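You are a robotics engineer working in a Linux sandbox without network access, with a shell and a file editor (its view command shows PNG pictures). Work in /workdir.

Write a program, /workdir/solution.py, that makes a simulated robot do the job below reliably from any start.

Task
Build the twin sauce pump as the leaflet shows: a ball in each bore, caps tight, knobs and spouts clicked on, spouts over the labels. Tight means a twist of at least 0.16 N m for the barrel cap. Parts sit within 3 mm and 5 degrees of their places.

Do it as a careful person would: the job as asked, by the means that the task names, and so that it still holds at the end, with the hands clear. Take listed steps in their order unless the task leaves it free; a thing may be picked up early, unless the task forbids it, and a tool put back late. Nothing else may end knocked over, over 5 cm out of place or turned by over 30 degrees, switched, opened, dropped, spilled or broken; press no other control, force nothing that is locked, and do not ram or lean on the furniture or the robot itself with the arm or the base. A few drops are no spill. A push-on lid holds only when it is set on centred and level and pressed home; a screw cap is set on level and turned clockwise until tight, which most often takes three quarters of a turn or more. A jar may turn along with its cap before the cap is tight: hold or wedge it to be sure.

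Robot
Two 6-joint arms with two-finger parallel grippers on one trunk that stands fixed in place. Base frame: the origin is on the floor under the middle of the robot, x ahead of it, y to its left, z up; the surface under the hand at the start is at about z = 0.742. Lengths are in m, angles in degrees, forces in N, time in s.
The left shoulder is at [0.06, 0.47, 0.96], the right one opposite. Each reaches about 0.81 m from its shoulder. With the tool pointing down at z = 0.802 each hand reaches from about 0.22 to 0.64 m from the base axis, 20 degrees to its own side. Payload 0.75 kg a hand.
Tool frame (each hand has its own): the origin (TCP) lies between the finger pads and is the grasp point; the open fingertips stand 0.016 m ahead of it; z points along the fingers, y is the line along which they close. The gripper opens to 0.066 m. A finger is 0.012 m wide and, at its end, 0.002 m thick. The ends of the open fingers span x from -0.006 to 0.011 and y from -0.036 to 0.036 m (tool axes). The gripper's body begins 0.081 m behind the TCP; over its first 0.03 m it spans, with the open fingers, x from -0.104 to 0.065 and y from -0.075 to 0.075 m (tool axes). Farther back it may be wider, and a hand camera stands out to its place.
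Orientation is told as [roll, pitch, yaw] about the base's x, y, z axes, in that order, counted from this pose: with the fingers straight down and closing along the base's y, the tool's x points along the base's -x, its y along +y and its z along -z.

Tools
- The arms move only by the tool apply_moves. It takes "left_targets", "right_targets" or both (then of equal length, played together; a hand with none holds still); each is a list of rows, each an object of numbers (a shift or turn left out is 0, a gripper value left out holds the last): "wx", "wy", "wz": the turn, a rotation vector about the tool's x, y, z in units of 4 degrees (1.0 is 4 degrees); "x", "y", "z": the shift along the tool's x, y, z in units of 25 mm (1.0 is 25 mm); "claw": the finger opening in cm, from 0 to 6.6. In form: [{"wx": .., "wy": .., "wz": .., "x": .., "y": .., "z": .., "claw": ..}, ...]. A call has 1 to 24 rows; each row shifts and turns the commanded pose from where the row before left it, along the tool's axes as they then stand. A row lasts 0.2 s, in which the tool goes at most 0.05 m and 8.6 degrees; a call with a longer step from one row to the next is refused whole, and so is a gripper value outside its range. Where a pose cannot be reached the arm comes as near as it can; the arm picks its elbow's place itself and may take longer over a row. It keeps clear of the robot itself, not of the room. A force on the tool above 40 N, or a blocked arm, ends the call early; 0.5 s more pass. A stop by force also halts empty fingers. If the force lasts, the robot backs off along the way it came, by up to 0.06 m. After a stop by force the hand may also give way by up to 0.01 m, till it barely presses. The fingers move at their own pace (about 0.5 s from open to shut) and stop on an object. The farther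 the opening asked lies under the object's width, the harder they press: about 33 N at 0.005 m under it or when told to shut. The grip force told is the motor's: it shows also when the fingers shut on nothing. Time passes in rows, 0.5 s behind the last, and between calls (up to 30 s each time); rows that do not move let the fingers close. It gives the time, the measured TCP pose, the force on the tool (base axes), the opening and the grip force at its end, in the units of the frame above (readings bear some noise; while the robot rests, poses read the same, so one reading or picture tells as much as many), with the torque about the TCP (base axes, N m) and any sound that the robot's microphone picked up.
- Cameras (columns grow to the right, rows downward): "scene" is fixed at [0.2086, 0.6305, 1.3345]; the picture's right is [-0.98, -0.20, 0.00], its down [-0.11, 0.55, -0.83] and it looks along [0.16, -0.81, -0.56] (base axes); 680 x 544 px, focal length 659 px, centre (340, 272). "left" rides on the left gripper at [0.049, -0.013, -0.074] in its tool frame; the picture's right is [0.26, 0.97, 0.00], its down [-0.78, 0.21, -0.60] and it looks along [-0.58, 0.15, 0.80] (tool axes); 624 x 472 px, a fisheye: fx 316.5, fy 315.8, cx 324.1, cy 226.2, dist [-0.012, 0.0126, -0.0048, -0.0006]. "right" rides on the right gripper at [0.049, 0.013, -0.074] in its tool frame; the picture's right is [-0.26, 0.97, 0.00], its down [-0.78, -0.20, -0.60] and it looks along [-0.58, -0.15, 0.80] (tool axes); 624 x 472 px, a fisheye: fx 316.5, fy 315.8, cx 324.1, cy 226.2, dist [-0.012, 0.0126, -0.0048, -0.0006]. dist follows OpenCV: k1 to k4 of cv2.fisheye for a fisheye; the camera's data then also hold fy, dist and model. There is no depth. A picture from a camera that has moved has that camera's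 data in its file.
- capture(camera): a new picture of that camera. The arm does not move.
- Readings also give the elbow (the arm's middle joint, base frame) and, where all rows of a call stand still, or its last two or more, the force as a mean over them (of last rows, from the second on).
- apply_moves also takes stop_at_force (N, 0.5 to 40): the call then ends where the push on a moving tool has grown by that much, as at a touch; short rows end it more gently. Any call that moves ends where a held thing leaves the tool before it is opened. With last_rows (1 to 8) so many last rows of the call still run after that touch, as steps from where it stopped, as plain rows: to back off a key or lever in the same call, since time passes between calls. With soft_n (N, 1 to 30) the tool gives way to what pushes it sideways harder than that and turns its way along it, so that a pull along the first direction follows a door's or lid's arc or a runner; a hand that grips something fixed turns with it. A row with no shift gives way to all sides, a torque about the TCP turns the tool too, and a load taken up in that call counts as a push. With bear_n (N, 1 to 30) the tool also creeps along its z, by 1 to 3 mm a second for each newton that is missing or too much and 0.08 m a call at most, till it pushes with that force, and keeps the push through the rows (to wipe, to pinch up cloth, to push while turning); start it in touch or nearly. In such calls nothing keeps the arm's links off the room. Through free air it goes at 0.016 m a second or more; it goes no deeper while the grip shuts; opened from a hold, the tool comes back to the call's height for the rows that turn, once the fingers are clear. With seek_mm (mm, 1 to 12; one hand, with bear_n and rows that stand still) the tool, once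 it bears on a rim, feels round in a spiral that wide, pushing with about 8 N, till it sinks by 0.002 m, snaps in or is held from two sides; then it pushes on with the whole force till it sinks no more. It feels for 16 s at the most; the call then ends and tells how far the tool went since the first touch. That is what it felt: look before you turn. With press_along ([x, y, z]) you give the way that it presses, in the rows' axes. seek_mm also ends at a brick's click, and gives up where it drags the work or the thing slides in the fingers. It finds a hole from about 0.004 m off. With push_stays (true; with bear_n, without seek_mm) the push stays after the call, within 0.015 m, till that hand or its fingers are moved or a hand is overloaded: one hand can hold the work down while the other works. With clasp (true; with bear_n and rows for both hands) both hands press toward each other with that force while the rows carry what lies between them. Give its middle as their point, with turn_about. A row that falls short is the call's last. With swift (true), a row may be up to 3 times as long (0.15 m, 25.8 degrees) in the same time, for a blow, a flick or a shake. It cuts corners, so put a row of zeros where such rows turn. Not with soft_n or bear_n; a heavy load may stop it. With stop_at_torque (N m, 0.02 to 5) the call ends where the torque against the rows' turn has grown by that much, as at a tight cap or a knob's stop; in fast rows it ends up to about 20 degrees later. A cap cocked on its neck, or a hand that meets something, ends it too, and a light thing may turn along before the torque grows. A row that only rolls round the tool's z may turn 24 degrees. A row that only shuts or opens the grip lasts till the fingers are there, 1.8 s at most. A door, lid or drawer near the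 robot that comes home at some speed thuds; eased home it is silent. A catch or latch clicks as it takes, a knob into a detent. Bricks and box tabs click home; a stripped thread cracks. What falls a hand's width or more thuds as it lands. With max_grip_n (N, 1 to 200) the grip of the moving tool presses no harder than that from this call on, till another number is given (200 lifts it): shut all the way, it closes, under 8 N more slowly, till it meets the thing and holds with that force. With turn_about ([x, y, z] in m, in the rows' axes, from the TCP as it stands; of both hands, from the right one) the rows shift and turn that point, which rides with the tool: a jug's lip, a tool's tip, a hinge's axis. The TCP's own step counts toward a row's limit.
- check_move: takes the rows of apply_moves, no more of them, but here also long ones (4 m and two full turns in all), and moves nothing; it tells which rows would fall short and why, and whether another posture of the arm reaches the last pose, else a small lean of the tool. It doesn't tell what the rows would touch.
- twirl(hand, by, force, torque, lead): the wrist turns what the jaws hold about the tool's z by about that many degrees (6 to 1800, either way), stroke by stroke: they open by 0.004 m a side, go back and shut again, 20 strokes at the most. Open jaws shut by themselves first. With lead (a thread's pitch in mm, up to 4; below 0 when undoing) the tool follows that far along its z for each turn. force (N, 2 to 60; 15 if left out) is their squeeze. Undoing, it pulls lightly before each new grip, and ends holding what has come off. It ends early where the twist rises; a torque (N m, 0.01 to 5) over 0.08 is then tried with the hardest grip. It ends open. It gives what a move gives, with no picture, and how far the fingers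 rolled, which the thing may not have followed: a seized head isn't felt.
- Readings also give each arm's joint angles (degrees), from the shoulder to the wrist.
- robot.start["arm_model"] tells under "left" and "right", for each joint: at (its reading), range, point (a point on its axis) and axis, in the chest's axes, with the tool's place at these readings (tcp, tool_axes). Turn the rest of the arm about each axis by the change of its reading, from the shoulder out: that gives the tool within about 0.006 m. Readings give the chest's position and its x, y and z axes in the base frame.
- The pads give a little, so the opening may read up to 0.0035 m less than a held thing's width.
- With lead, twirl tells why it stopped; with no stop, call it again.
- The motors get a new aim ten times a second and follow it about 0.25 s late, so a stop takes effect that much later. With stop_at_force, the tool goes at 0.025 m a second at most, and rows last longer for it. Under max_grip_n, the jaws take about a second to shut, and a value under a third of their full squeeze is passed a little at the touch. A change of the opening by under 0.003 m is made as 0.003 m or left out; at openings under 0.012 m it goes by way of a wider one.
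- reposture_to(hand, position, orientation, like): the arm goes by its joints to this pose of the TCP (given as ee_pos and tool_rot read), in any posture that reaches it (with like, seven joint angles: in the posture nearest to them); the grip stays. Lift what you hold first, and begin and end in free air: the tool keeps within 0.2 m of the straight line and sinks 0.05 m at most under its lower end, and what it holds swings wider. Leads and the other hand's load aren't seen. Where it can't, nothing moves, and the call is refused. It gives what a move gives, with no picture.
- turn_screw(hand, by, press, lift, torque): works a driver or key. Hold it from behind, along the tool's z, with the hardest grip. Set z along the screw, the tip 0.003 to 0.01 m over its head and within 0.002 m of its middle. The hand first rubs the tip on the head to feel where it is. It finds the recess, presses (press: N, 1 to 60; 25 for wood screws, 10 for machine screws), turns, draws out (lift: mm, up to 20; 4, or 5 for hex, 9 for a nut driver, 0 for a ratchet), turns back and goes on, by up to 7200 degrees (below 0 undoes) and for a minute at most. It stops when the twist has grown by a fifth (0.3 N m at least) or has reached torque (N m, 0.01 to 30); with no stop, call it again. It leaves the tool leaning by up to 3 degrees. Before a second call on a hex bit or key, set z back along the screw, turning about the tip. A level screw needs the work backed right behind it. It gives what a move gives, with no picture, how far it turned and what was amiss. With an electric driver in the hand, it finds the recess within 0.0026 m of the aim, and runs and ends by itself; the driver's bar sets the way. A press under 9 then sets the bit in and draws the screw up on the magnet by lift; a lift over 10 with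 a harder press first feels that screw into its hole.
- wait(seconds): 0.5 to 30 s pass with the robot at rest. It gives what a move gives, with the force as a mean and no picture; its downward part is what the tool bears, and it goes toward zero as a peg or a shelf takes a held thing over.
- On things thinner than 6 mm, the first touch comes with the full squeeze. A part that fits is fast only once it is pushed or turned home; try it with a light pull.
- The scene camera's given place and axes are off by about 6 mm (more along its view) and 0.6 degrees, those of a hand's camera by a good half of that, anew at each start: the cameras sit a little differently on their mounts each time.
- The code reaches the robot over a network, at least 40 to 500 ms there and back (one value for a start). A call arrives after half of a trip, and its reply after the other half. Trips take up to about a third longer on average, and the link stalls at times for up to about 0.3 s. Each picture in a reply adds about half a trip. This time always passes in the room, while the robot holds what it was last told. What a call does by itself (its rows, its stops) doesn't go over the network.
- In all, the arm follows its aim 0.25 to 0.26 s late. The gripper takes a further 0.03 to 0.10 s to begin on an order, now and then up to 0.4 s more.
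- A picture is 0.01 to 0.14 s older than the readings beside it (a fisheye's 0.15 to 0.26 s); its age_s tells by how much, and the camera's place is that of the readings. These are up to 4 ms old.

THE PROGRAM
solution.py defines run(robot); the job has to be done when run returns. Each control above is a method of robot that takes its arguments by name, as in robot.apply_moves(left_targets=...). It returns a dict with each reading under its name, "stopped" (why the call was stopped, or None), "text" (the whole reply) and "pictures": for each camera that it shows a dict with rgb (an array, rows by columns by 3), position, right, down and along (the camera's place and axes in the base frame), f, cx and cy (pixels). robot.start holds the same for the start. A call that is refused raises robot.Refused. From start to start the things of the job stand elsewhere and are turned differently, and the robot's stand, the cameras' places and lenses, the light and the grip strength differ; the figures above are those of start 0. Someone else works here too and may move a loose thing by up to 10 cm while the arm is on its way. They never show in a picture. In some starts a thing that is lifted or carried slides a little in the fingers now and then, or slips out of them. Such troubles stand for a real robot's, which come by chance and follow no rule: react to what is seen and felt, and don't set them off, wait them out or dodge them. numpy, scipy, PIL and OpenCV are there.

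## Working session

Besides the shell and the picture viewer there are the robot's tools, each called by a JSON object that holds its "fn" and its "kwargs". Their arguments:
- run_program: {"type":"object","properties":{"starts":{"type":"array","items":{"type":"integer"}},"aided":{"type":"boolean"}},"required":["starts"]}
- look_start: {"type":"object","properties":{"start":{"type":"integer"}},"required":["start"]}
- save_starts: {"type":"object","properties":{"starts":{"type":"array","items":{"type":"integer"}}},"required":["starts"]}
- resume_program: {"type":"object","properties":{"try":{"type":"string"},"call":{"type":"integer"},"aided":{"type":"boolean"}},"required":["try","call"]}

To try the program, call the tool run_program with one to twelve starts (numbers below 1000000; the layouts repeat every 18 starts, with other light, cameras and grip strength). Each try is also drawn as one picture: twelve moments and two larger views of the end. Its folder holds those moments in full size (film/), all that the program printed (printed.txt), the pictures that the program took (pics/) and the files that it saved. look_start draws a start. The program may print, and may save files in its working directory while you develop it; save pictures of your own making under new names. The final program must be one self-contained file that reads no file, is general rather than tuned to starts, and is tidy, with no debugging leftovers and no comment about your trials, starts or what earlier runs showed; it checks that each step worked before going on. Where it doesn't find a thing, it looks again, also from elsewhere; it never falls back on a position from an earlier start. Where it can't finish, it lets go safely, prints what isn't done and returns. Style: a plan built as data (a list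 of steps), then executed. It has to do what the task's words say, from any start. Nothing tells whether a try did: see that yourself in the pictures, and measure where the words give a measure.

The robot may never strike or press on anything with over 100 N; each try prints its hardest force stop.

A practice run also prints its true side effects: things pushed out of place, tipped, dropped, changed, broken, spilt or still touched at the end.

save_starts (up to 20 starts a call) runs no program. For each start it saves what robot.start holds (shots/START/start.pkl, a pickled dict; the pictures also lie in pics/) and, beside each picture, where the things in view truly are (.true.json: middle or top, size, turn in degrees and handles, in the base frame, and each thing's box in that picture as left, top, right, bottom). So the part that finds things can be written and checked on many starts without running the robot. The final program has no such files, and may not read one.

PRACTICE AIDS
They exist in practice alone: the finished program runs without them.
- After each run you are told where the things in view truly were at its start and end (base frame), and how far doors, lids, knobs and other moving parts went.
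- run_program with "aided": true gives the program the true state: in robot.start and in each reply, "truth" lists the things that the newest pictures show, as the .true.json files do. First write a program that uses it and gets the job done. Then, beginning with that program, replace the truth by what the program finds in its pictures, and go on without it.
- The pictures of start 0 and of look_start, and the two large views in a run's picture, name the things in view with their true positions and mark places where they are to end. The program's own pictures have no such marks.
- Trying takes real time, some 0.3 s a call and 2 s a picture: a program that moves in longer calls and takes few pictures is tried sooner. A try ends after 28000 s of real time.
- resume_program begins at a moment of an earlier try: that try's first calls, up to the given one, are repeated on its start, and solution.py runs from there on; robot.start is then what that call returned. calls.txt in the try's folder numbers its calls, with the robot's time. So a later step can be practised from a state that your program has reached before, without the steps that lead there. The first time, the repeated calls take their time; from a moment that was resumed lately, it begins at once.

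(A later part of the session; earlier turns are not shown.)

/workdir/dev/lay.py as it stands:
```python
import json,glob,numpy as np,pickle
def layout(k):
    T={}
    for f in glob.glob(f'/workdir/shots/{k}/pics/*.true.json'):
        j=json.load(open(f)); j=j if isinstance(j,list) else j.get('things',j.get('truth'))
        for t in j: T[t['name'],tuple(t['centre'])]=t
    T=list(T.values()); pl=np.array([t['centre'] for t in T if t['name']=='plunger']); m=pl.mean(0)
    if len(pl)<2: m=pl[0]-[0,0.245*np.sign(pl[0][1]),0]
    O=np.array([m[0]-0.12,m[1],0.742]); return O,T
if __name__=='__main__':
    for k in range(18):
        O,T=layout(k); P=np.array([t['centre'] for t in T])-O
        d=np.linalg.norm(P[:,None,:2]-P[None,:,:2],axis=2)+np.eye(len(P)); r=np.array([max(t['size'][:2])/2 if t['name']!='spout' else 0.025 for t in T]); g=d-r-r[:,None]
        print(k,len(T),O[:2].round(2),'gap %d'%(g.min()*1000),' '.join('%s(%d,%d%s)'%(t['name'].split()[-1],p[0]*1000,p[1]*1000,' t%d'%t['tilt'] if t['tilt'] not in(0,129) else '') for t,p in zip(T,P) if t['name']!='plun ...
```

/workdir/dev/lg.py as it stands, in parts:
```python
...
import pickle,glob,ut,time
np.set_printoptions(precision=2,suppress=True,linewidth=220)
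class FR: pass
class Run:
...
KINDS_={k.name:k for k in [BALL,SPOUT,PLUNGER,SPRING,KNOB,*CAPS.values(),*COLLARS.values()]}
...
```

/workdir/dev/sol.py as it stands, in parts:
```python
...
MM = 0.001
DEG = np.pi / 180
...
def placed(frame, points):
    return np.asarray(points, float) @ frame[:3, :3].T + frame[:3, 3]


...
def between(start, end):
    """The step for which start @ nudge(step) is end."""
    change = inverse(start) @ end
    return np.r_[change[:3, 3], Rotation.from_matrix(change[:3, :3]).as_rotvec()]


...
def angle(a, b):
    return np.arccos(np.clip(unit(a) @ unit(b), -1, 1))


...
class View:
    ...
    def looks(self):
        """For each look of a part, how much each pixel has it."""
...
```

{"fn": "run_program", "kwargs": {"starts": [1,3,9], "aided": true}}

```text
start 1: the program ran to its end; ended at 1670 s after 1055 calls; force stops 0; side effects: none; picture: runs/029_start1/film.png
truly, at the start (base frame, m): valve ball middle [0.433, 0.308, 0.749], turned 163.0 degrees; valve ball middle [0.495, 0.086, 0.749], turned -60.0 degrees; plunger middle [0.52, 0.255, 0.815], turned 90.0 degrees; return spring middle [0.381, 0.155, 0.76], turned -91.0 degrees; portion collar middle [0.62, 0.273, 0.748], turned -95.0 degrees; valve ball middle [0.495, -0.036, 0.749], turned 85.0 degrees; valve ball middle [0.404, -0.232, 0.749], turned -165.0 degrees; plunger middle [0.52, -0.235, 0.815], turned 90.0 degrees; return spring middle [0.558, -0.059, 0.76], turned 27.0 degrees; portion collar middle [0.426, -0.176, 0.748], turned 151.0 degrees; barrel cap middle [0.337, 0.221, 0.75], turned 5.0 degrees; plunger knob middle [0.258, 0.115, 0.754], turned 116.0 degrees; spout middle [0.289, -0.048, 0.754], turned 28.0 degrees; barrel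 cap middle [0.611, -0.283, 0.75], turned 138.0 degrees; plunger knob middle [0.314, -0.144, 0.754], turned 180.0 degrees; spout middle [0.257, -0.217, 0.754], turned 180.0 degrees
truly, at the end (base frame, m): plunger middle [0.424, 0.062, 0.833], turned 61.0 degrees; return spring middle [0.423, 0.062, 0.851], turned -117.0 degrees; portion collar middle [0.424, 0.062, 0.875], turned -5.0 degrees; plunger middle [0.425, -0.038, 0.833], turned 105.0 degrees; return spring middle [0.424, -0.038, 0.851], turned 29.0 degrees; portion collar middle [0.425, -0.038, 0.875], turned 168.0 degrees; barrel cap middle [0.424, 0.062, 0.825], turned 6.0 degrees; plunger knob middle [0.424, 0.062, 0.897], turned -139.0 degrees; spout middle [0.363, 0.062, 0.802], turned -90.0 degrees; barrel cap middle [0.424, -0.038, 0.825], turned -162.0 degrees; plunger knob middle [0.425, -0.038, 0.897], turned -179.0 degrees; spout middle [0.364, -0.035, 0.802], turned -103.0 degrees; juice beaker middle [0.285, -0.438, 0.778], turned 90.0 degrees; juice beaker middle [0.285, -0.358, 0.778], turned 90.0 degrees; juice beaker middle [0.365, -0.438, 0.778], turned 90.0 degrees; juice beaker middle [0.365, -0.358, 0.778], turned 90.0 degrees
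The pump is built.
calls 1055 pics 99 t 1670 cpu 54 real 1882

start 3: the program ran to its end; ended at 562 s after 376 calls; force stops 1, the hardest at 41 N; side effects: none; picture: runs/029_start3/film.png
truly, at the start (base frame, m): valve ball middle [0.433, 0.171, 0.749], turned 63.0 degrees; valve ball middle [0.306, 0.162, 0.749], turned -72.0 degrees; plunger middle [0.47, 0.255, 0.815], turned 90.0 degrees; return spring middle [0.222, 0.183, 0.76], turned -100.0 degrees; portion collar middle [0.242, 0.088, 0.748], turned -112.0 degrees; valve ball middle [0.53, -0.168, 0.749], turned -169.0 degrees; valve ball middle [0.461, -0.281, 0.749], turned 142.0 degrees; plunger middle [0.47, -0.235, 0.815], turned 90.0 degrees; return spring middle [0.398, -0.186, 0.76], turned -71.0 degrees; portion collar middle [0.257, -0.229, 0.748], turned 145.0 degrees; barrel cap middle [0.471, 0.057, 0.75], turned -103.0 degrees; plunger knob middle [0.346, -0.144, 0.754], turned -134.0 degrees; spout middle [0.479, -0.043, 0.754], turned -85.0 degrees; barrel cap middle [0.223, 0.028, 0.75], turned 75.0 degrees; plunger knob middle [0.27, -0.142, 0.754], turned 175.0 degrees; spout middle [0.377, -0.267, 0.754], turned 84.0 degrees
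truly, at the end (base frame, m): plunger middle [0.47, 0.255, 0.815], turned 90.0 degrees; return spring middle [0.222, 0.183, 0.76], turned -100.0 degrees; portion collar middle [0.242, 0.088, 0.748], turned -112.0 degrees; plunger middle [0.47, -0.235, 0.815], turned 90.0 degrees; return spring middle [0.398, -0.186, 0.76], turned -71.0 degrees; portion collar middle [0.257, -0.229, 0.748], turned 145.0 degrees; barrel cap middle [0.471, 0.057, 0.75], turned -103.0 degrees; plunger knob middle [0.346, -0.144, 0.754], turned -134.0 degrees; spout middle [0.335, 0.049, 0.812], turned -111.0 degrees; barrel cap middle [0.223, 0.028, 0.75], turned 75.0 degrees; plunger knob middle [0.27, -0.142, 0.754], turned 175.0 degrees; spout middle [0.377, -0.267, 0.754], turned 84.0 degrees; juice beaker middle [0.235, -0.438, 0.778], turned 90.0 degrees; juice beaker middle [0.315, -0.438, 0.778], turned 90.0 degrees; juice beaker middle [0.235, -0.358, 0.778], turned 90.0 degrees; juice beaker middle [0.315, -0.358, 0.778], turned 90.0 degrees
Trouble with 'click on the spout at x = -21, y = 50 mm': the spout does not click
   at step 5 call 301 shot 52 ('click_on', 'check')
Trouble with 'click on the spout at x = -21, y = 50 mm': the spout does not click
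   at step 5 call 329 shot 54 ('click_on', 'check')
Trouble with 'click on the spout at x = -21, y = 50 mm': the left arm was stopped: stopped in row 5 (left hand): the force on the tool passed its limit at 41 N (the readings are from after the stop); the commanded pose is now the measured one
   at step 5 call 351 shot 55 ('click_on', 'press_on_top', 'press', 'bear')
Trouble with 'click on the spout at x = -21, y = 50 mm': the left arm was stopped: stopped in row 4 (left hand): the held thing left the tool; the commanded pose is now the measured one
   at step 5 call 373 shot 56 ('click_on', 'press_on_top', 'press', 'bear')
Not done: click on the spout at x = -21, y = 50 mm; click on the spout at x = -21, y = -50 mm; bring forward the parts behind the pump; put in the plunger at x = 25, y = 50 mm; put in the plunger at x = 25, y = -50 mm; screw on the red cap at x = 25, y = 50 mm; screw on the yellow cap at x = 25, y = -50 mm; put on the spring at x = 25, y = 50 mm; put on the spring at x = 25, y = -50 mm; put on the red collar at x = 25, y = 50 mm; put on the yellow collar at x = 25, y = -50 mm; click on the knob at x = 25, y = 50 mm; click on the knob at x = 25, y = -50 mm
calls 376 pics 56 t 562 cpu 31 real 538

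start 9: the program ran to its end; ended at 1278 s after 768 calls; force stops 0; side effects: none; picture: runs/029_start9/film.png
truly, at the start (base frame, m): valve ball middle [0.268, 0.403, 0.749], turned -36.0 degrees; valve ball middle [0.407, 0.308, 0.749], turned 68.0 degrees; plunger middle [0.52, 0.355, 0.815], turned 90.0 degrees; return spring middle [0.44, 0.397, 0.76], turned -36.0 degrees; portion collar middle [0.361, 0.322, 0.748], turned -176.0 degrees; valve ball middle [0.235, 0.06, 0.749], turned -125.0 degrees; valve ball middle [0.27, 0.058, 0.749], turned 75.0 degrees; plunger middle [0.52, -0.135, 0.815], turned 90.0 degrees; return spring middle [0.555, 0.023, 0.76], turned -122.0 degrees; portion collar middle [0.264, 0.109, 0.748], turned -21.0 degrees; barrel cap middle [0.52, 0.162, 0.75], turned -118.0 degrees; plunger knob middle [0.386, -0.035, 0.754], turned -28.0 degrees; spout middle [0.284, 0.334, 0.754], turned -105.0 degrees; barrel cap middle [0.29, 0.23, 0.75], turned -92.0 degrees; plunger knob middle [0.317, -0.115, 0.754], turned -68.0 degrees; spout middle [0.276, -0.017, 0.754], turned 89.0 degrees
truly, at the end (base frame, m): plunger middle [0.425, 0.162, 0.833], turned 59.0 degrees; return spring middle [0.44, 0.397, 0.76], turned -36.0 degrees; portion collar middle [0.361, 0.322, 0.748], turned -176.0 degrees; plunger middle [0.421, 0.062, 0.833], turned 120.0 degrees; return spring middle [0.555, 0.023, 0.76], turned -122.0 degrees; portion collar middle [0.264, 0.109, 0.748], turned -21.0 degrees; barrel cap middle [0.425, 0.162, 0.825], turned -121.0 degrees; plunger knob middle [0.386, -0.035, 0.754], turned -28.0 degrees; spout middle [0.364, 0.164, 0.802], turned -92.0 degrees; barrel cap middle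 [0.29, 0.23, 0.75], turned -92.0 degrees; plunger knob middle [0.317, -0.115, 0.754], turned -68.0 degrees; spout middle [0.36, 0.064, 0.802], turned -92.0 degrees; juice beaker middle [0.285, -0.338, 0.778], turned 90.0 degrees; juice beaker middle [0.365, -0.338, 0.778], turned 90.0 degrees; juice beaker middle [0.285, -0.258, 0.778], turned 90.0 degrees; beaker basket middle [0.395, -0.51, 0.772], turned -90.0 degrees
Trouble with 'screw on the red cap at x = 25, y = 50 mm': the left arm was stopped: out of reach
   at step 10 call 697 shot 73 ('screw_on', 'tighten', 'jaws')
Trouble with 'screw on the red cap at x = 25, y = 50 mm': the left arm was stopped: out of reach
   at step 10 call 723 shot 74 ('screw_on', 'tighten', 'jaws')
Trouble with 'screw on the red cap at x = 25, y = 50 mm': the left arm was stopped: out of reach
   at step 10 call 744 shot 75 ('screw_on', 'tighten', 'jaws')
Trouble with 'screw on the red cap at x = 25, y = 50 mm': the left arm was stopped: out of reach
   at step 10 call 765 shot 76 ('screw_on', 'tighten', 'jaws')
Not done: screw on the red cap at x = 25, y = 50 mm; screw on the yellow cap at x = 25, y = -50 mm; put on the spring at x = 25, y = 50 mm; put on the spring at x = 25, y = -50 mm; put on the red collar at x = 25, y = 50 mm; put on the yellow collar at x = 25, y = -50 mm; click on the knob at x = 25, y = 50 mm; click on the knob at x = 25, y = -50 mm
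calls 768 pics 76 t 1277 cpu 46 real 1353
```

View /workdir/runs/029_start1/film.png

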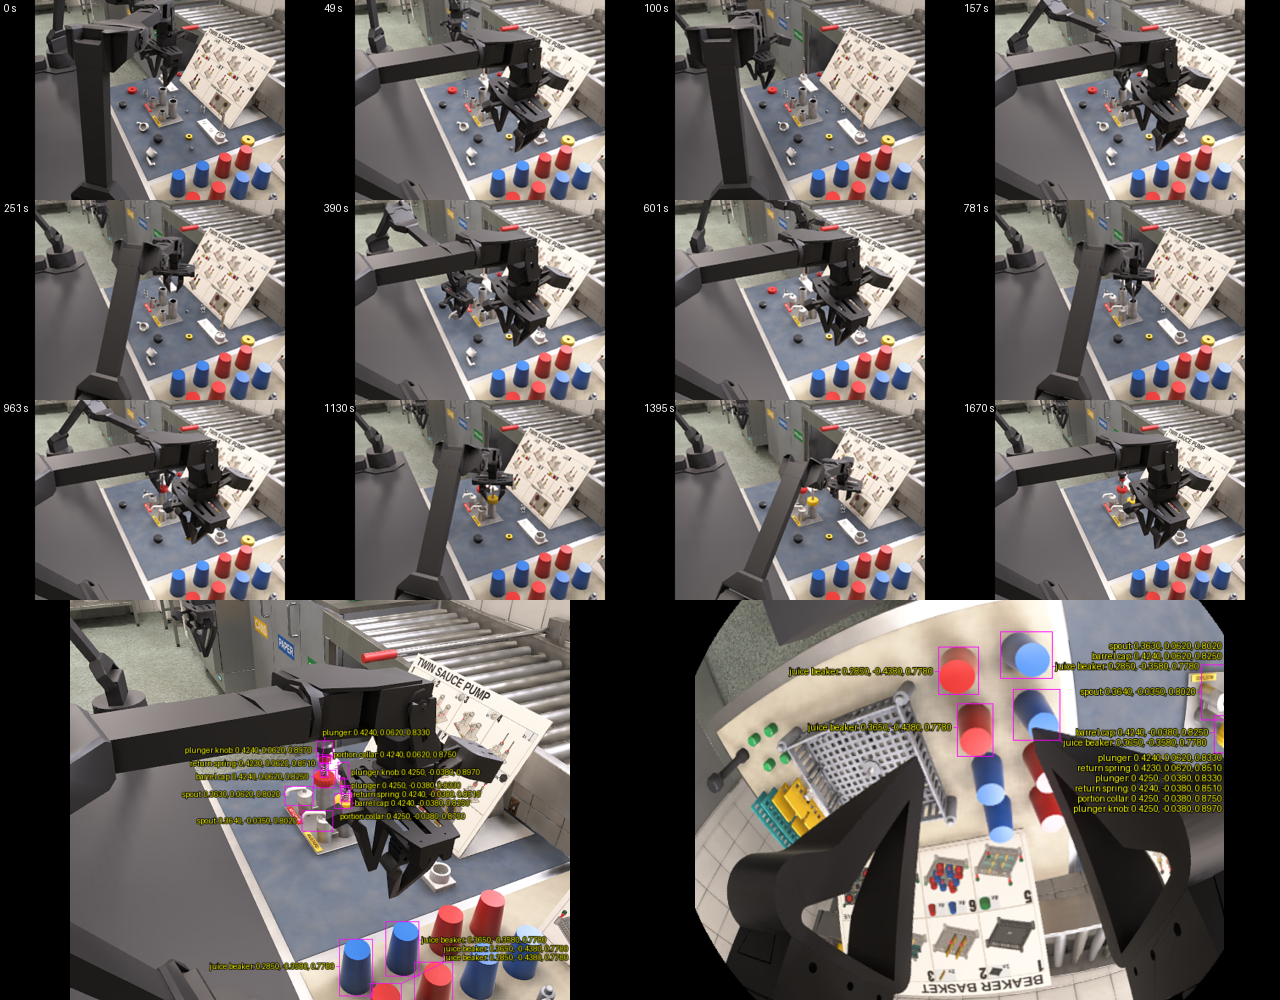

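```bash
cd /workdir && ls runs/029_start1 && cat > dev/s1.py <<'E'
# calls and time per step / activity
from lg import *
import sys,collections
R=Run(sys.argv[1]+'/'); t=None; C=collections.OrderedDict(); A=collections.Counter(); N=collections.Counter()
for n,kw,d in R.calls:
    dt=0 if t is None else d['time_s']-t; t=d['time_s']; s=d['stack']
    e=C.setdefault(s[0],[0,0,0]); e[0]+=1; e[1]+=dt; e[2]+=n=='capture'
    key=(s[-2] if len(s)>2 else '')+'.'+s[-1]+('*' if n=='capture' else ''); A[key]+=dt; N[key]+=1
print(' '.join('%d:%d/%ds/%dp'%(k,*v) for k,v in C.items()))
print(' '.join('%s %d/%ds;'%(k,N[k],v) for k,v in A.most_common(24)))
E
cd dev && python3 s1.py 029_start1; head -c 1500 ../runs/029_start1/calls.txt; tail -5 ../runs/029_start1/calls.txt
```

```text
calls.txt
film
film.png
log.pkl
pics
printed.txt
solution.py
1 3.0 s apply_moves
2 5.1 s apply_moves
3 5.4 s capture
4 7.9 s apply_moves
5 8.1 s capture
6 11.3 s apply_moves
7 11.4 s capture
8 14.6 s apply_moves
9 14.8 s capture
10 17.6 s apply_moves
11 17.8 s capture
12 21.0 s apply_moves
13 21.1 s capture
14 23.4 s apply_moves
15 23.6 s capture
16 29.2 s apply_moves
17 30.9 s apply_moves
18 31.1 s capture
19 34.6 s apply_moves
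20 34.8 s capture
21 39.3 s apply_moves
22 39.4 s capture
23 42.9 s apply_moves
24 43.1 s capture
25 45.9 s apply_moves
26 46.0 s capture
27 48.6 s apply_moves
28 48.8 s capture
29 51.9 s apply_moves
30 52.1 s capture
31 54.6 s apply_moves
32 54.8 s capture
33 58.8 s apply_moves
34 62.1 s apply_moves
35 62.2 s capture
36 64.8 s apply_moves
37 65.0 s capture
38 68.2 s apply_moves
39 68.3 s capture
40 71.5 s apply_moves
41 71.7 s capture
42 74.8 s apply_moves
43 74.9 s capture
44 78.0 s apply_moves
45 78.2 s capture
46 80.5 s apply_moves
47 80.7 s capture
48 86.4 s apply_moves
49 87.9 s apply_moves
50 88.1 s capture
51 91.6 s apply_moves
52 91.8 s capture
53 96.3 s apply_moves
54 96.5 s capture
55 100.3 s apply_moves
56 100.4 s capture
57 103.2 s apply_moves
58 103.3 s capture
59 105.9 s apply_moves
60 106.0 s capture
61 109.0 s apply_moves
62 109.2 s capture
63 111.7 s apply_moves
64 111.9 s capture
65 116.1 s apply_moves
66 131.6 s apply_moves
67 135.0 s apply_moves
68 135.2 s capture
69 137.0 s apply_moves
70 138.1 s apply_moves
71 139.4 s apply_moves
72 140.5 s apply_moves
73 141.6 s apply_moves
74 142.8 s ap1051 1662.8 s apply_moves
1052 1664.7 s apply_moves
1053 1665.9 s apply_moves
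1054 1666.0 s capture
1055 1670.1 s apply_movesTraceback (most recent call last):
  File "/workdir/dev/s1.py", line 6, in <module>
    dt=0 if t is None else d['time_s']-t; t=d['time_s']; s=d['stack']
                           ~^^^^^^^^^^
KeyError: 'time_s'
```

```bash
cd /workdir/dev && sed -i "s/dt=0 if t is None else d\['time_s'\]-t; t=d\['time_s'\];/dt=0 if t is None else d.get('time_s',t)-t; t=d.get('time_s',t);/" s1.py && python3 s1.py 029_start1; cat > s2.py <<'E'
# fits per look, with truth
from lg import *
import sys
R=Run(sys.argv[1]+'/'); k=int(sys.argv[1].split('start')[1])%18; O,_=lay.layout(k); steps=[int(a) for a in sys.argv[2:]]
def yaw(P): return np.arctan2(P[1,0],P[0,0])/DEG
for l in R.looks:
    if l['tag']=='cal' or (steps and l['stack'][0] not in steps): continue
    out=[]
    F=[f for f in R.L['fits'] if f['shot']==l['shot']]
    for nm in dict.fromkeys(f['name'] for f in F):
        fs=[f for f in F if f['name']==nm]; f=max(fs,key=lambda f:f['match']); P=f['pose']
        if nm=='pump': out.append('pump m%.2f n%d %s y%.1f'%(f['match'],f['count'],P[:3,3]/MM,yaw(P))); continue
        sh=[q for n,q in KINDS_.items() if n.split()[-1]==nm][0].shape; mid=placed(P,sh.middle)
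        T=[t for t in (l['truth'] or []) if t['name'].split()[-1]==nm]; s=''
        if T:
            t=min(T,key=lambda t:np.linalg.norm(np.array(t['centre'])-O-mid)); s=' err %s'%((mid-np.array(t['centre'])+O)/MM)+' true tilt %s'%t.get('tilt')+(' turn %s'%(t.get('turn',t.get('yaw'))) if nm=='spout' else '')
        d=between(f['guess'],P)
        out.append('%s m%s n%d at %s tilt %.1f%s d(%.1f,%.1f)%s'%(nm,'/'.join('%.2f'%f['match'] for f in fs),f['count'],P[:3,3]/MM,angle(P[:3,2],Z)/DEG,' yaw %.0f'%yaw(P) if nm=='spout' else '',np.linalg.norm(d[:3])/MM,np.linalg.norm(d[3:])/DEG,s))
    print(l['shot'],'c%d'%l['call'],l['hand'][0],l['stack'][0],l['tag'],' | '.join(out))
E
sed -i 's/^np.set_printoptions(precision=2/np.set_printoptions(precision=1/' lg.py; python3 - <<'E'
from lg import *
R=Run('029_start1/'); print(R.looks[40]['truth'][0]); print({k:v for k,v in R.calls[100][2].items()})
E
python3 s2.py 029_start1
```

```text
0:65/113s/30p 1:25/50s/3p 2:28/47s/3p 3:26/39s/3p 4:27/46s/3p 5:75/121s/6p 6:98/168s/8p 8:46/65s/3p 9:128/160s/6p 10:156/248s/8p 11:156/252s/8p 12:43/66s/3p 13:41/60s/3p 14:36/60s/3p 15:32/48s/3p 16:38/61s/3p 17:34/51s/3p 18:1/4s/0p
insert.lower 166/179s; approach.lower 143/168s; tighten.stroke 98/156s; grasp.lower 93/108s; hover.go 28/106s; take.go 27/101s; calibrate.go 28/93s; approach.trim 54/80s; take.jaws 21/73s; go.park 16/63s; grasp.jaws 27/54s; screw_on.tighten 10/50s; release.rise 22/49s; shut.jaws 27/48s; take.rise 23/47s; release.jaws 19/31s; press.bear 18/30s; grasp.trim 20/30s; grasp.approach 27/29s; insert.approach 19/26s; tighten.jaws 10/17s; tighten.go 4/14s; stroke.bear 8/13s; tighten.bear 8/13s;
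{'name': 'valve ball', 'centre': [0.425, 0.06, 0.761], 'size': [0.015, 0.015, 0.015], 'yaw': -175.0, 'tilt': 114, 'foot_top_z': [0.748, 0.773]}
{'stopped': None, 'time_s': 187.5, 'left_ee_pos': [0.4967, 0.0908, 0.7797], 'left_tool_rot': [-0.1, 12.8, 74.1], 'left_ft_force': [-6.4, 5.3, 0.8], 'left_mean force': [-7.25, 5.06, 1.76], 'left_wrist_torque': [0.13, 0.11, -0.1], 'left_grip_width': 0.0224, 'left_grasp_force': 0.1, 'left_joint angles': [36.9, 55.2, 0.0, 55.7, 13.2, 64.8, 105.7], 'left_elbow': [0.2839, 0.3019, 1.0821], 'right_ee_pos': [0.2761, -0.4211, 1.0239], 'right_tool_rot': [0.4, -3.9, -5.5], 'right_ft_force': [0.5, 0.5, 0.4], 'right_mean force': [0.29, 0.35, 0.03], 'right_wrist_torque': [-0.02, 0.0, 0.02], 'right_grip_width': 0.066, 'right_grasp_force': 0.1, 'right_joint angles': [13.6, -28.4, 0.0, 124.0, -0.9, 80.6, 19.1], 'right_elbow': [-0.0278, -0.4911, 1.2521], "left joints allow a turn about the tool's z of": [280.0, -70.0], 'chest position': [0.0001, -0.0001, 0.96], 'chest axes': [[1.0, 0.0, 0.0], [0.0, 1.0, 0.0], [0.0, 0.0, 1.0]], 'stack': (2, 'set_on', 'insert', 'fetch', 'carry_out', 'take', 'grasp', 'approach', 'trim')}
31 c68 l 1 take 
32 c79 l 1 hover pump m0.82 n382 [ 0.2 -0.  -0.1] y-0.0
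33 c90 l 1 peer 
34 c94 l 2 take 
35 c109 l 2 hover pump m0.89 n352 [ 0.4 -0.2 -0.1] y-0.1
36 c118 l 2 peer 
37 c122 r 3 take 
38 c134 r 3 hover pump m0.80 n394 [-0.1  0.3  0.3] y0.2
39 c144 r 3 peer 
40 c148 r 4 take 
41 c161 r 4 hover pump m0.89 n375 [0.2 0.4 0.3] y0.0
42 c171 r 4 peer 
43 c174 r 5 take spout m0.77/0.77/0.59/0.58 n168 at [-116.2  -80.    25.1] tilt 129.3 yaw -57 d(0.4,0.4) err [-0.5  0.1  1.3] true tilt 129 turn 28.0
44 c190 r 5 hover spout m0.88/0.87 n110 at [-126.2  -52.1   48.1] tilt 53.5 yaw 65 d(0.3,0.6) err [ 1.  -0.7  0.1] true tilt 54 turn -17.0 | pump m1.00 n37 [0.8 1.3 0. ] y0.2
45 c208 l 5 take spout m0.90/0.61/0.50/0.55/0.88 n112 at [-127.3  -52.4    0.5] tilt 0.4 yaw 31 d(0.7,1.1) err [ 0.1 -0.   0.3] true tilt 0 turn -59.0
46 c211 l 5 take spout m0.86/0.87/0.59/0.63/0.82 n120 at [-127.3  -52.1    0.5] tilt 1.1 yaw 31 d(0.8,1.7) err [-0.1  0.   0.1] true tilt 0 turn -59.0
47 c227 l 5 hover spout m0.71/0.74 n87 at [-19.4  51.6  72.6] tilt 0.1 yaw -0 d(1.0,0.5) err [ 1.  -0.4 -0.5] true tilt 0 turn -90.0 | pump m0.89 n306 [ 0.5 -0.4  0.2] y-0.1
48 c246 l 5 check pump m0.91 n372 [ 0.6 -0.  -0. ] y-0.0 | spout m0.77 n120 at [-20.5  50.   37.5] tilt 0.1 yaw -0 d(0.5,0.4) err [ 0.9  0.1 -1.6] true tilt 0 turn -90.0
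49 c251 r 6 take spout m0.80/0.80/0.44/0.37 n162 at [-127.2 -209.6   25.1] tilt 129.1 yaw 96 d(0.9,2.9) err [ 1.3 -0.   1.3] true tilt 129 turn 180.0
50 c265 r 6 hover spout m0.78/0.80 n95 at [ -55.5 -224.9   56.1] tilt 128.4 yaw -94 d(0.8,1.1) err [-0.2 -0.1  0.6] true tilt 129 turn -11.0 | pump m0.64 n36 [0.5 0.1 0. ] y-0.2
51 c277 r 6 take spout m0.78/0.77/0.77/0.23 n126 at [ -54.1 -224.1   24.4] tilt 128.8 yaw -95 d(1.8,0.4) err [ 0.5 -0.7  0.8] true tilt 129 turn -11.0
52 c292 r 6 hover spout m0.80/0.79 n82 at [ -66.9 -231.8   47.6] tilt 53.8 yaw 139 d(0.6,0.4) err [ 1.   0.9 -0.4] true tilt 54 turn 58.0 | pump m0.00 n0 [ 0.6 -0.   0. ] y-0.0
53 c310 r 6 take spout m0.96/0.64/0.59/0.61/0.95 n119 at [ -65.7 -235.3    0.4] tilt 0.7 yaw 105 d(1.5,0.7) err [0.1 0.3 0.1] true tilt 0 turn 15.0
54 c313 r 6 take spout m0.92/0.91/0.66/0.59/0.90 n119 at [ -66.2 -235.4    0.5] tilt 0.4 yaw 105 d(0.7,0.5) err [-0.3  0.3  0.3] true tilt 0 turn 15.0
55 c328 r 6 hover spout m0.47/0.57 n86 at [-18.8 -51.5  72. ] tilt 2.0 yaw -3 d(1.2,3.3) err [ 0.  -1.3 -0.6] true tilt 1 turn -99.0 | pump m0.87 n296 [0.3 0.4 0.4] y0.1
56 c344 r 6 check pump m0.90 n356 [0.3 0.3 0.5] y-0.1 | spout m0.55 n119 at [-21.1 -49.7  38.3] tilt 0.2 yaw -1 d(0.4,0.5) err [ 0.4 -3.6 -0.8] true tilt 0 turn -104.0
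57 c348 l 8 take plunger m0.55/0.48 n176 at [119.1 245.1  12.2] tilt 0.7 d(1.0,0.7) err [-0.5 -0.5 -0.3] true tilt 0
58 c368 l 8 hover plunger m0.59/0.64 n121 at [ 26.4  54.7 107.9] tilt 2.4 d(2.0,1.9) err [-2.1  1.7  2.3] true tilt 2 | pump m0.88 n350 [-0.  -0.2 -0.2] y-0.1
59 c390 l 8 check pump m0.86 n356 [-0.   0.1  0. ] y-0.0 | plunger m0.53 n175 at [23.3 50.  31.4] tilt 0.5 d(2.2,0.5) err [-1.4  0.5  0.9] true tilt 0
60 c394 r 9 take plunger m0.59/0.53 n176 at [ 119.5 -245.5   12.6] tilt 0.4 d(0.9,0.4) err [-0.5 -0.1  0.1] true tilt 0
61 c415 r 9 hover plunger m0.55/0.69 n135 at [ 26.2 -55.4 110.4] tilt 2.4 d(2.1,2.5) err [-1.3 -2.2  1.9] true tilt 2 | pump m0.89 n344 [0.  0.4 0.2] y0.1
62 c444 r 9 hover plunger m0.66/0.65 n134 at [ 25.  -50.2 112.6] tilt 0.5 d(0.6,0.4) err [-1.  -1.7  2.1] true tilt 2 | pump m0.90 n346 [0.3 0.6 0.2] y0.0
63 c468 r 9 hover plunger m0.60/0.63 n134 at [ 25.3 -50.8 111.8] tilt 1.7 d(2.7,1.6) err [-1.6 -2.4  2.3] true tilt 4 | pump m0.92 n346 [0.1 0.4 0.3] y-0.0
64 c493 r 9 hover plunger m0.62/0.54 n136 at [ 25.8 -49.8 111.8] tilt 0.6 d(0.9,0.9) err [-0.8 -1.3  1.3] true tilt 3 | pump m0.90 n346 [-0.  -0.   0.2] y-0.0
65 c518 r 9 check pump m0.92 n342 [ 0.1 -0.   0.2] y0.1 | plunger m0.49 n177 at [ 23.8 -50.   31.3] tilt 0.7 d(1.9,0.7) err [-0.7 -0.5  0.8] true tilt 0
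66 c522 l 10 take cap m0.86/0.89 n127 at [-63.1 210.8  -1. ] tilt 0.0 d(0.1,0.0) err [-0.1 -0.  -0.5] true tilt 0
67 c537 l 10 hover cap m0.73/0.73 n102 at [ 25.   51.8 174.1] tilt 1.4 d(0.8,0.6) err [ 1.1 -0.2 -0.4] true tilt 1 | pump m0.90 n250 [0.2 0.2 0.1] y-0.1
68 c563 l 10 check pump m0.91 n186 [0.3 0.1 0. ] y-0.0 | cap m0.80 n116 at [25.4 50.2 80.6] tilt 0.6 d(0.6,0.6) err [0.4 0.4 0.1] true tilt 0
69 c567 l 10 tighten pump m0.94 n156 [0.1 0.1 0. ] y-0.1
70 c605 l 10 tighten pump m0.96 n139 [-0.2  0.4  0.1] y-0.0
71 c639 l 10 tighten pump m0.91 n136 [-0.4  0.8  0.1] y0.1
72 c661 l 10 tighten pump m0.98 n136 [-0.5  0.6  0.2] y0.2
73 c674 l 10 check pump m0.96 n153 [-1.1  1.9  0.1] y0.2 | cap m0.79 n114 at [23.5 52.4 73.5] tilt 0.6 d(0.7,0.6) err [ 0.5  0.6 -1. ] true tilt 0
74 c678 r 11 take cap m0.85/0.83 n132 at [ 211.5 -292.7   -0.6] tilt 0.3 d(1.0,0.3) err [ 0.5  0.4 -0.1] true tilt 0
75 c693 r 11 hover cap m0.72/0.71 n102 at [ 25.  -50.6 180.5] tilt 1.3 d(0.4,0.3) err [ 0.7  0.6 -1. ] true tilt 1 | pump m0.88 n276 [-1.3  2.   0.2] y0.5
76 c721 r 11 check pump m0.92 n224 [-1.2  1.6  0.2] y0.4 | cap m0.78 n119 at [ 24.4 -48.2  80.7] tilt 0.4 d(0.7,0.4) err [ 0.3 -0.   0.2] true tilt 0
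77 c725 r 11 tighten pump m0.97 n206 [-0.8  2.4 -0.2] y0.4
78 c764 r 11 tighten pump m0.91 n204 [-1.2  2.4  0.1] y0.4
79 c797 r 11 tighten pump m0.91 n206 [-0.4  2.4  0.1] y0.7
80 c817 r 11 tighten pump m0.90 n207 [-0.4  2.3  0.2] y0.7
81 c830 r 11 check pump m0.92 n229 [-0.3  2.6 -0. ] y0.6 | cap m0.72 n116 at [ 24.8 -47.5  74.6] tilt 0.5 d(0.9,0.5) err [0.7 0.8 0.1] true tilt 0
82 c835 l 12 take spring m0.83 n64 at [-16.1 144.1  -0.7] tilt 5.7 d(3.3,5.7) err [ 1.2 -0.3 -0.8] true tilt 0
83 c850 l 12 hover spring m0.76/0.77 n26 at [ 26.3  53.  183.8] tilt 4.2 d(2.2,3.9) err [ 2.2 -1.3 -2.3] true tilt 4 | pump m0.90 n205 [-0.7  1.7 -0. ] y0.5
84 c873 l 12 check pump m0.86 n185 [-1.   1.9  0. ] y0.5 | spring m0.71 n58 at [24.  53.2 91. ] tilt 0.7 d(1.2,0.7) err [ 1.9 -0.   0. ] true tilt 0
85 c877 r 13 take spring m0.67/0.59 n64 at [159.9 -67.4  -1. ] tilt 1.5 d(3.3,1.5) err [ 1.6  1.3 -1. ] true tilt 0
86 c890 r 13 hover spring m0.63/0.61 n35 at [ 24.  -47.2 172.1] tilt 0.6 d(1.0,0.7) err [ 2.1  1.  -1.9] true tilt 0 | pump m0.89 n83 [-1.2  2.1  0. ] y0.4
87 c914 r 13 check pump m0.90 n96 [-1.1  1.8  0.1] y0.5 | spring m0.79 n57 at [ 23.9 -47.6  90.6] tilt 0.3 d(0.7,0.3) err [ 0.9  0.5 -0.4] true tilt 0
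88 c919 l 14 take collar m0.70/0.70 n107 at [220.1 262.9   0.5] tilt 2.6 d(0.9,2.6) err [0.4 0.  0.4] true tilt 0
89 c934 l 14 hover collar m0.74/0.74 n74 at [ 30.2  53.  179.5] tilt 3.0 d(0.5,0.2) err [-0.1 -0.1  0.4] true tilt 3 | pump m0.88 n117 [-1.   1.9  0. ] y0.4
90 c950 l 14 check pump m0.92 n154 [-0.7  2.1  0.1] y0.4 | collar m0.76 n102 at [ 23.8  52.4 128.4] tilt 0.9 d(1.4,0.9) err [0.7 0.5 1.3] true tilt 0
91 c955 r 15 take collar m0.78/0.70 n113 at [  25.5 -185.9    0.4] tilt 2.5 d(1.2,2.5) err [-0.3 -0.1  0.3] true tilt 0
92 c966 r 15 hover collar m0.66/0.73 n74 at [ 26.6 -48.2 170.7] tilt 3.4 d(0.6,2.8) err [-0.2  0.   0.6] true tilt 1 | pump m0.91 n208 [-1.1  2.2  0.1] y0.6
93 c982 r 15 check pump m0.93 n198 [-0.9  2.1  0.3] y0.6 | collar m0.70 n105 at [ 24.4 -48.2 127.9] tilt 1.1 d(1.0,1.1) err [ 0.5 -0.2  0.8] true tilt 0
94 c987 l 16 take knob m0.97/0.97 n127 at [-141.7  105.3    0.2] tilt 0.4 d(0.6,0.4) err [0.3 0.6 0.7] true tilt 0
95 c1003 l 16 hover knob m0.83/0.83 n94 at [ 22.6  48.2 172.7] tilt 1.0 d(0.9,0.7) err [ 0.3  0.3 -0.8] true tilt 1 | pump m0.88 n184 [-1.1  1.7 -0.1] y0.5
96 c1020 l 16 check pump m0.86 n180 [-0.8  1.5  0. ] y0.5 | knob m0.94 n127 at [ 24.4  52.1 142.7] tilt 0.4 d(0.9,0.4) err [0.4 0.4 0.2] true tilt 0
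97 c1024 r 17 take knob m0.92/0.91 n127 at [ -85.6 -154.2   -0.1] tilt 0.5 d(0.4,0.5) err [0.3 0.  0.4] true tilt 0
98 c1039 r 17 hover knob m0.76/0.78 n91 at [ 31.1 -51.8 178.3] tilt 1.9 d(0.4,0.2) err [-0.3  0.7 -0.2] true tilt 2 | pump m0.92 n199 [-1.2  2.1  0.3] y0.6
99 c1054 r 17 check pump m0.92 n197 [-1.1  2.   0.2] y0.7 | knob m0.81 n127 at [ 25.1 -47.6 142.9] tilt 0.1 d(0.6,0.1) err [0.1 0.6 0.4] true tilt 0
```

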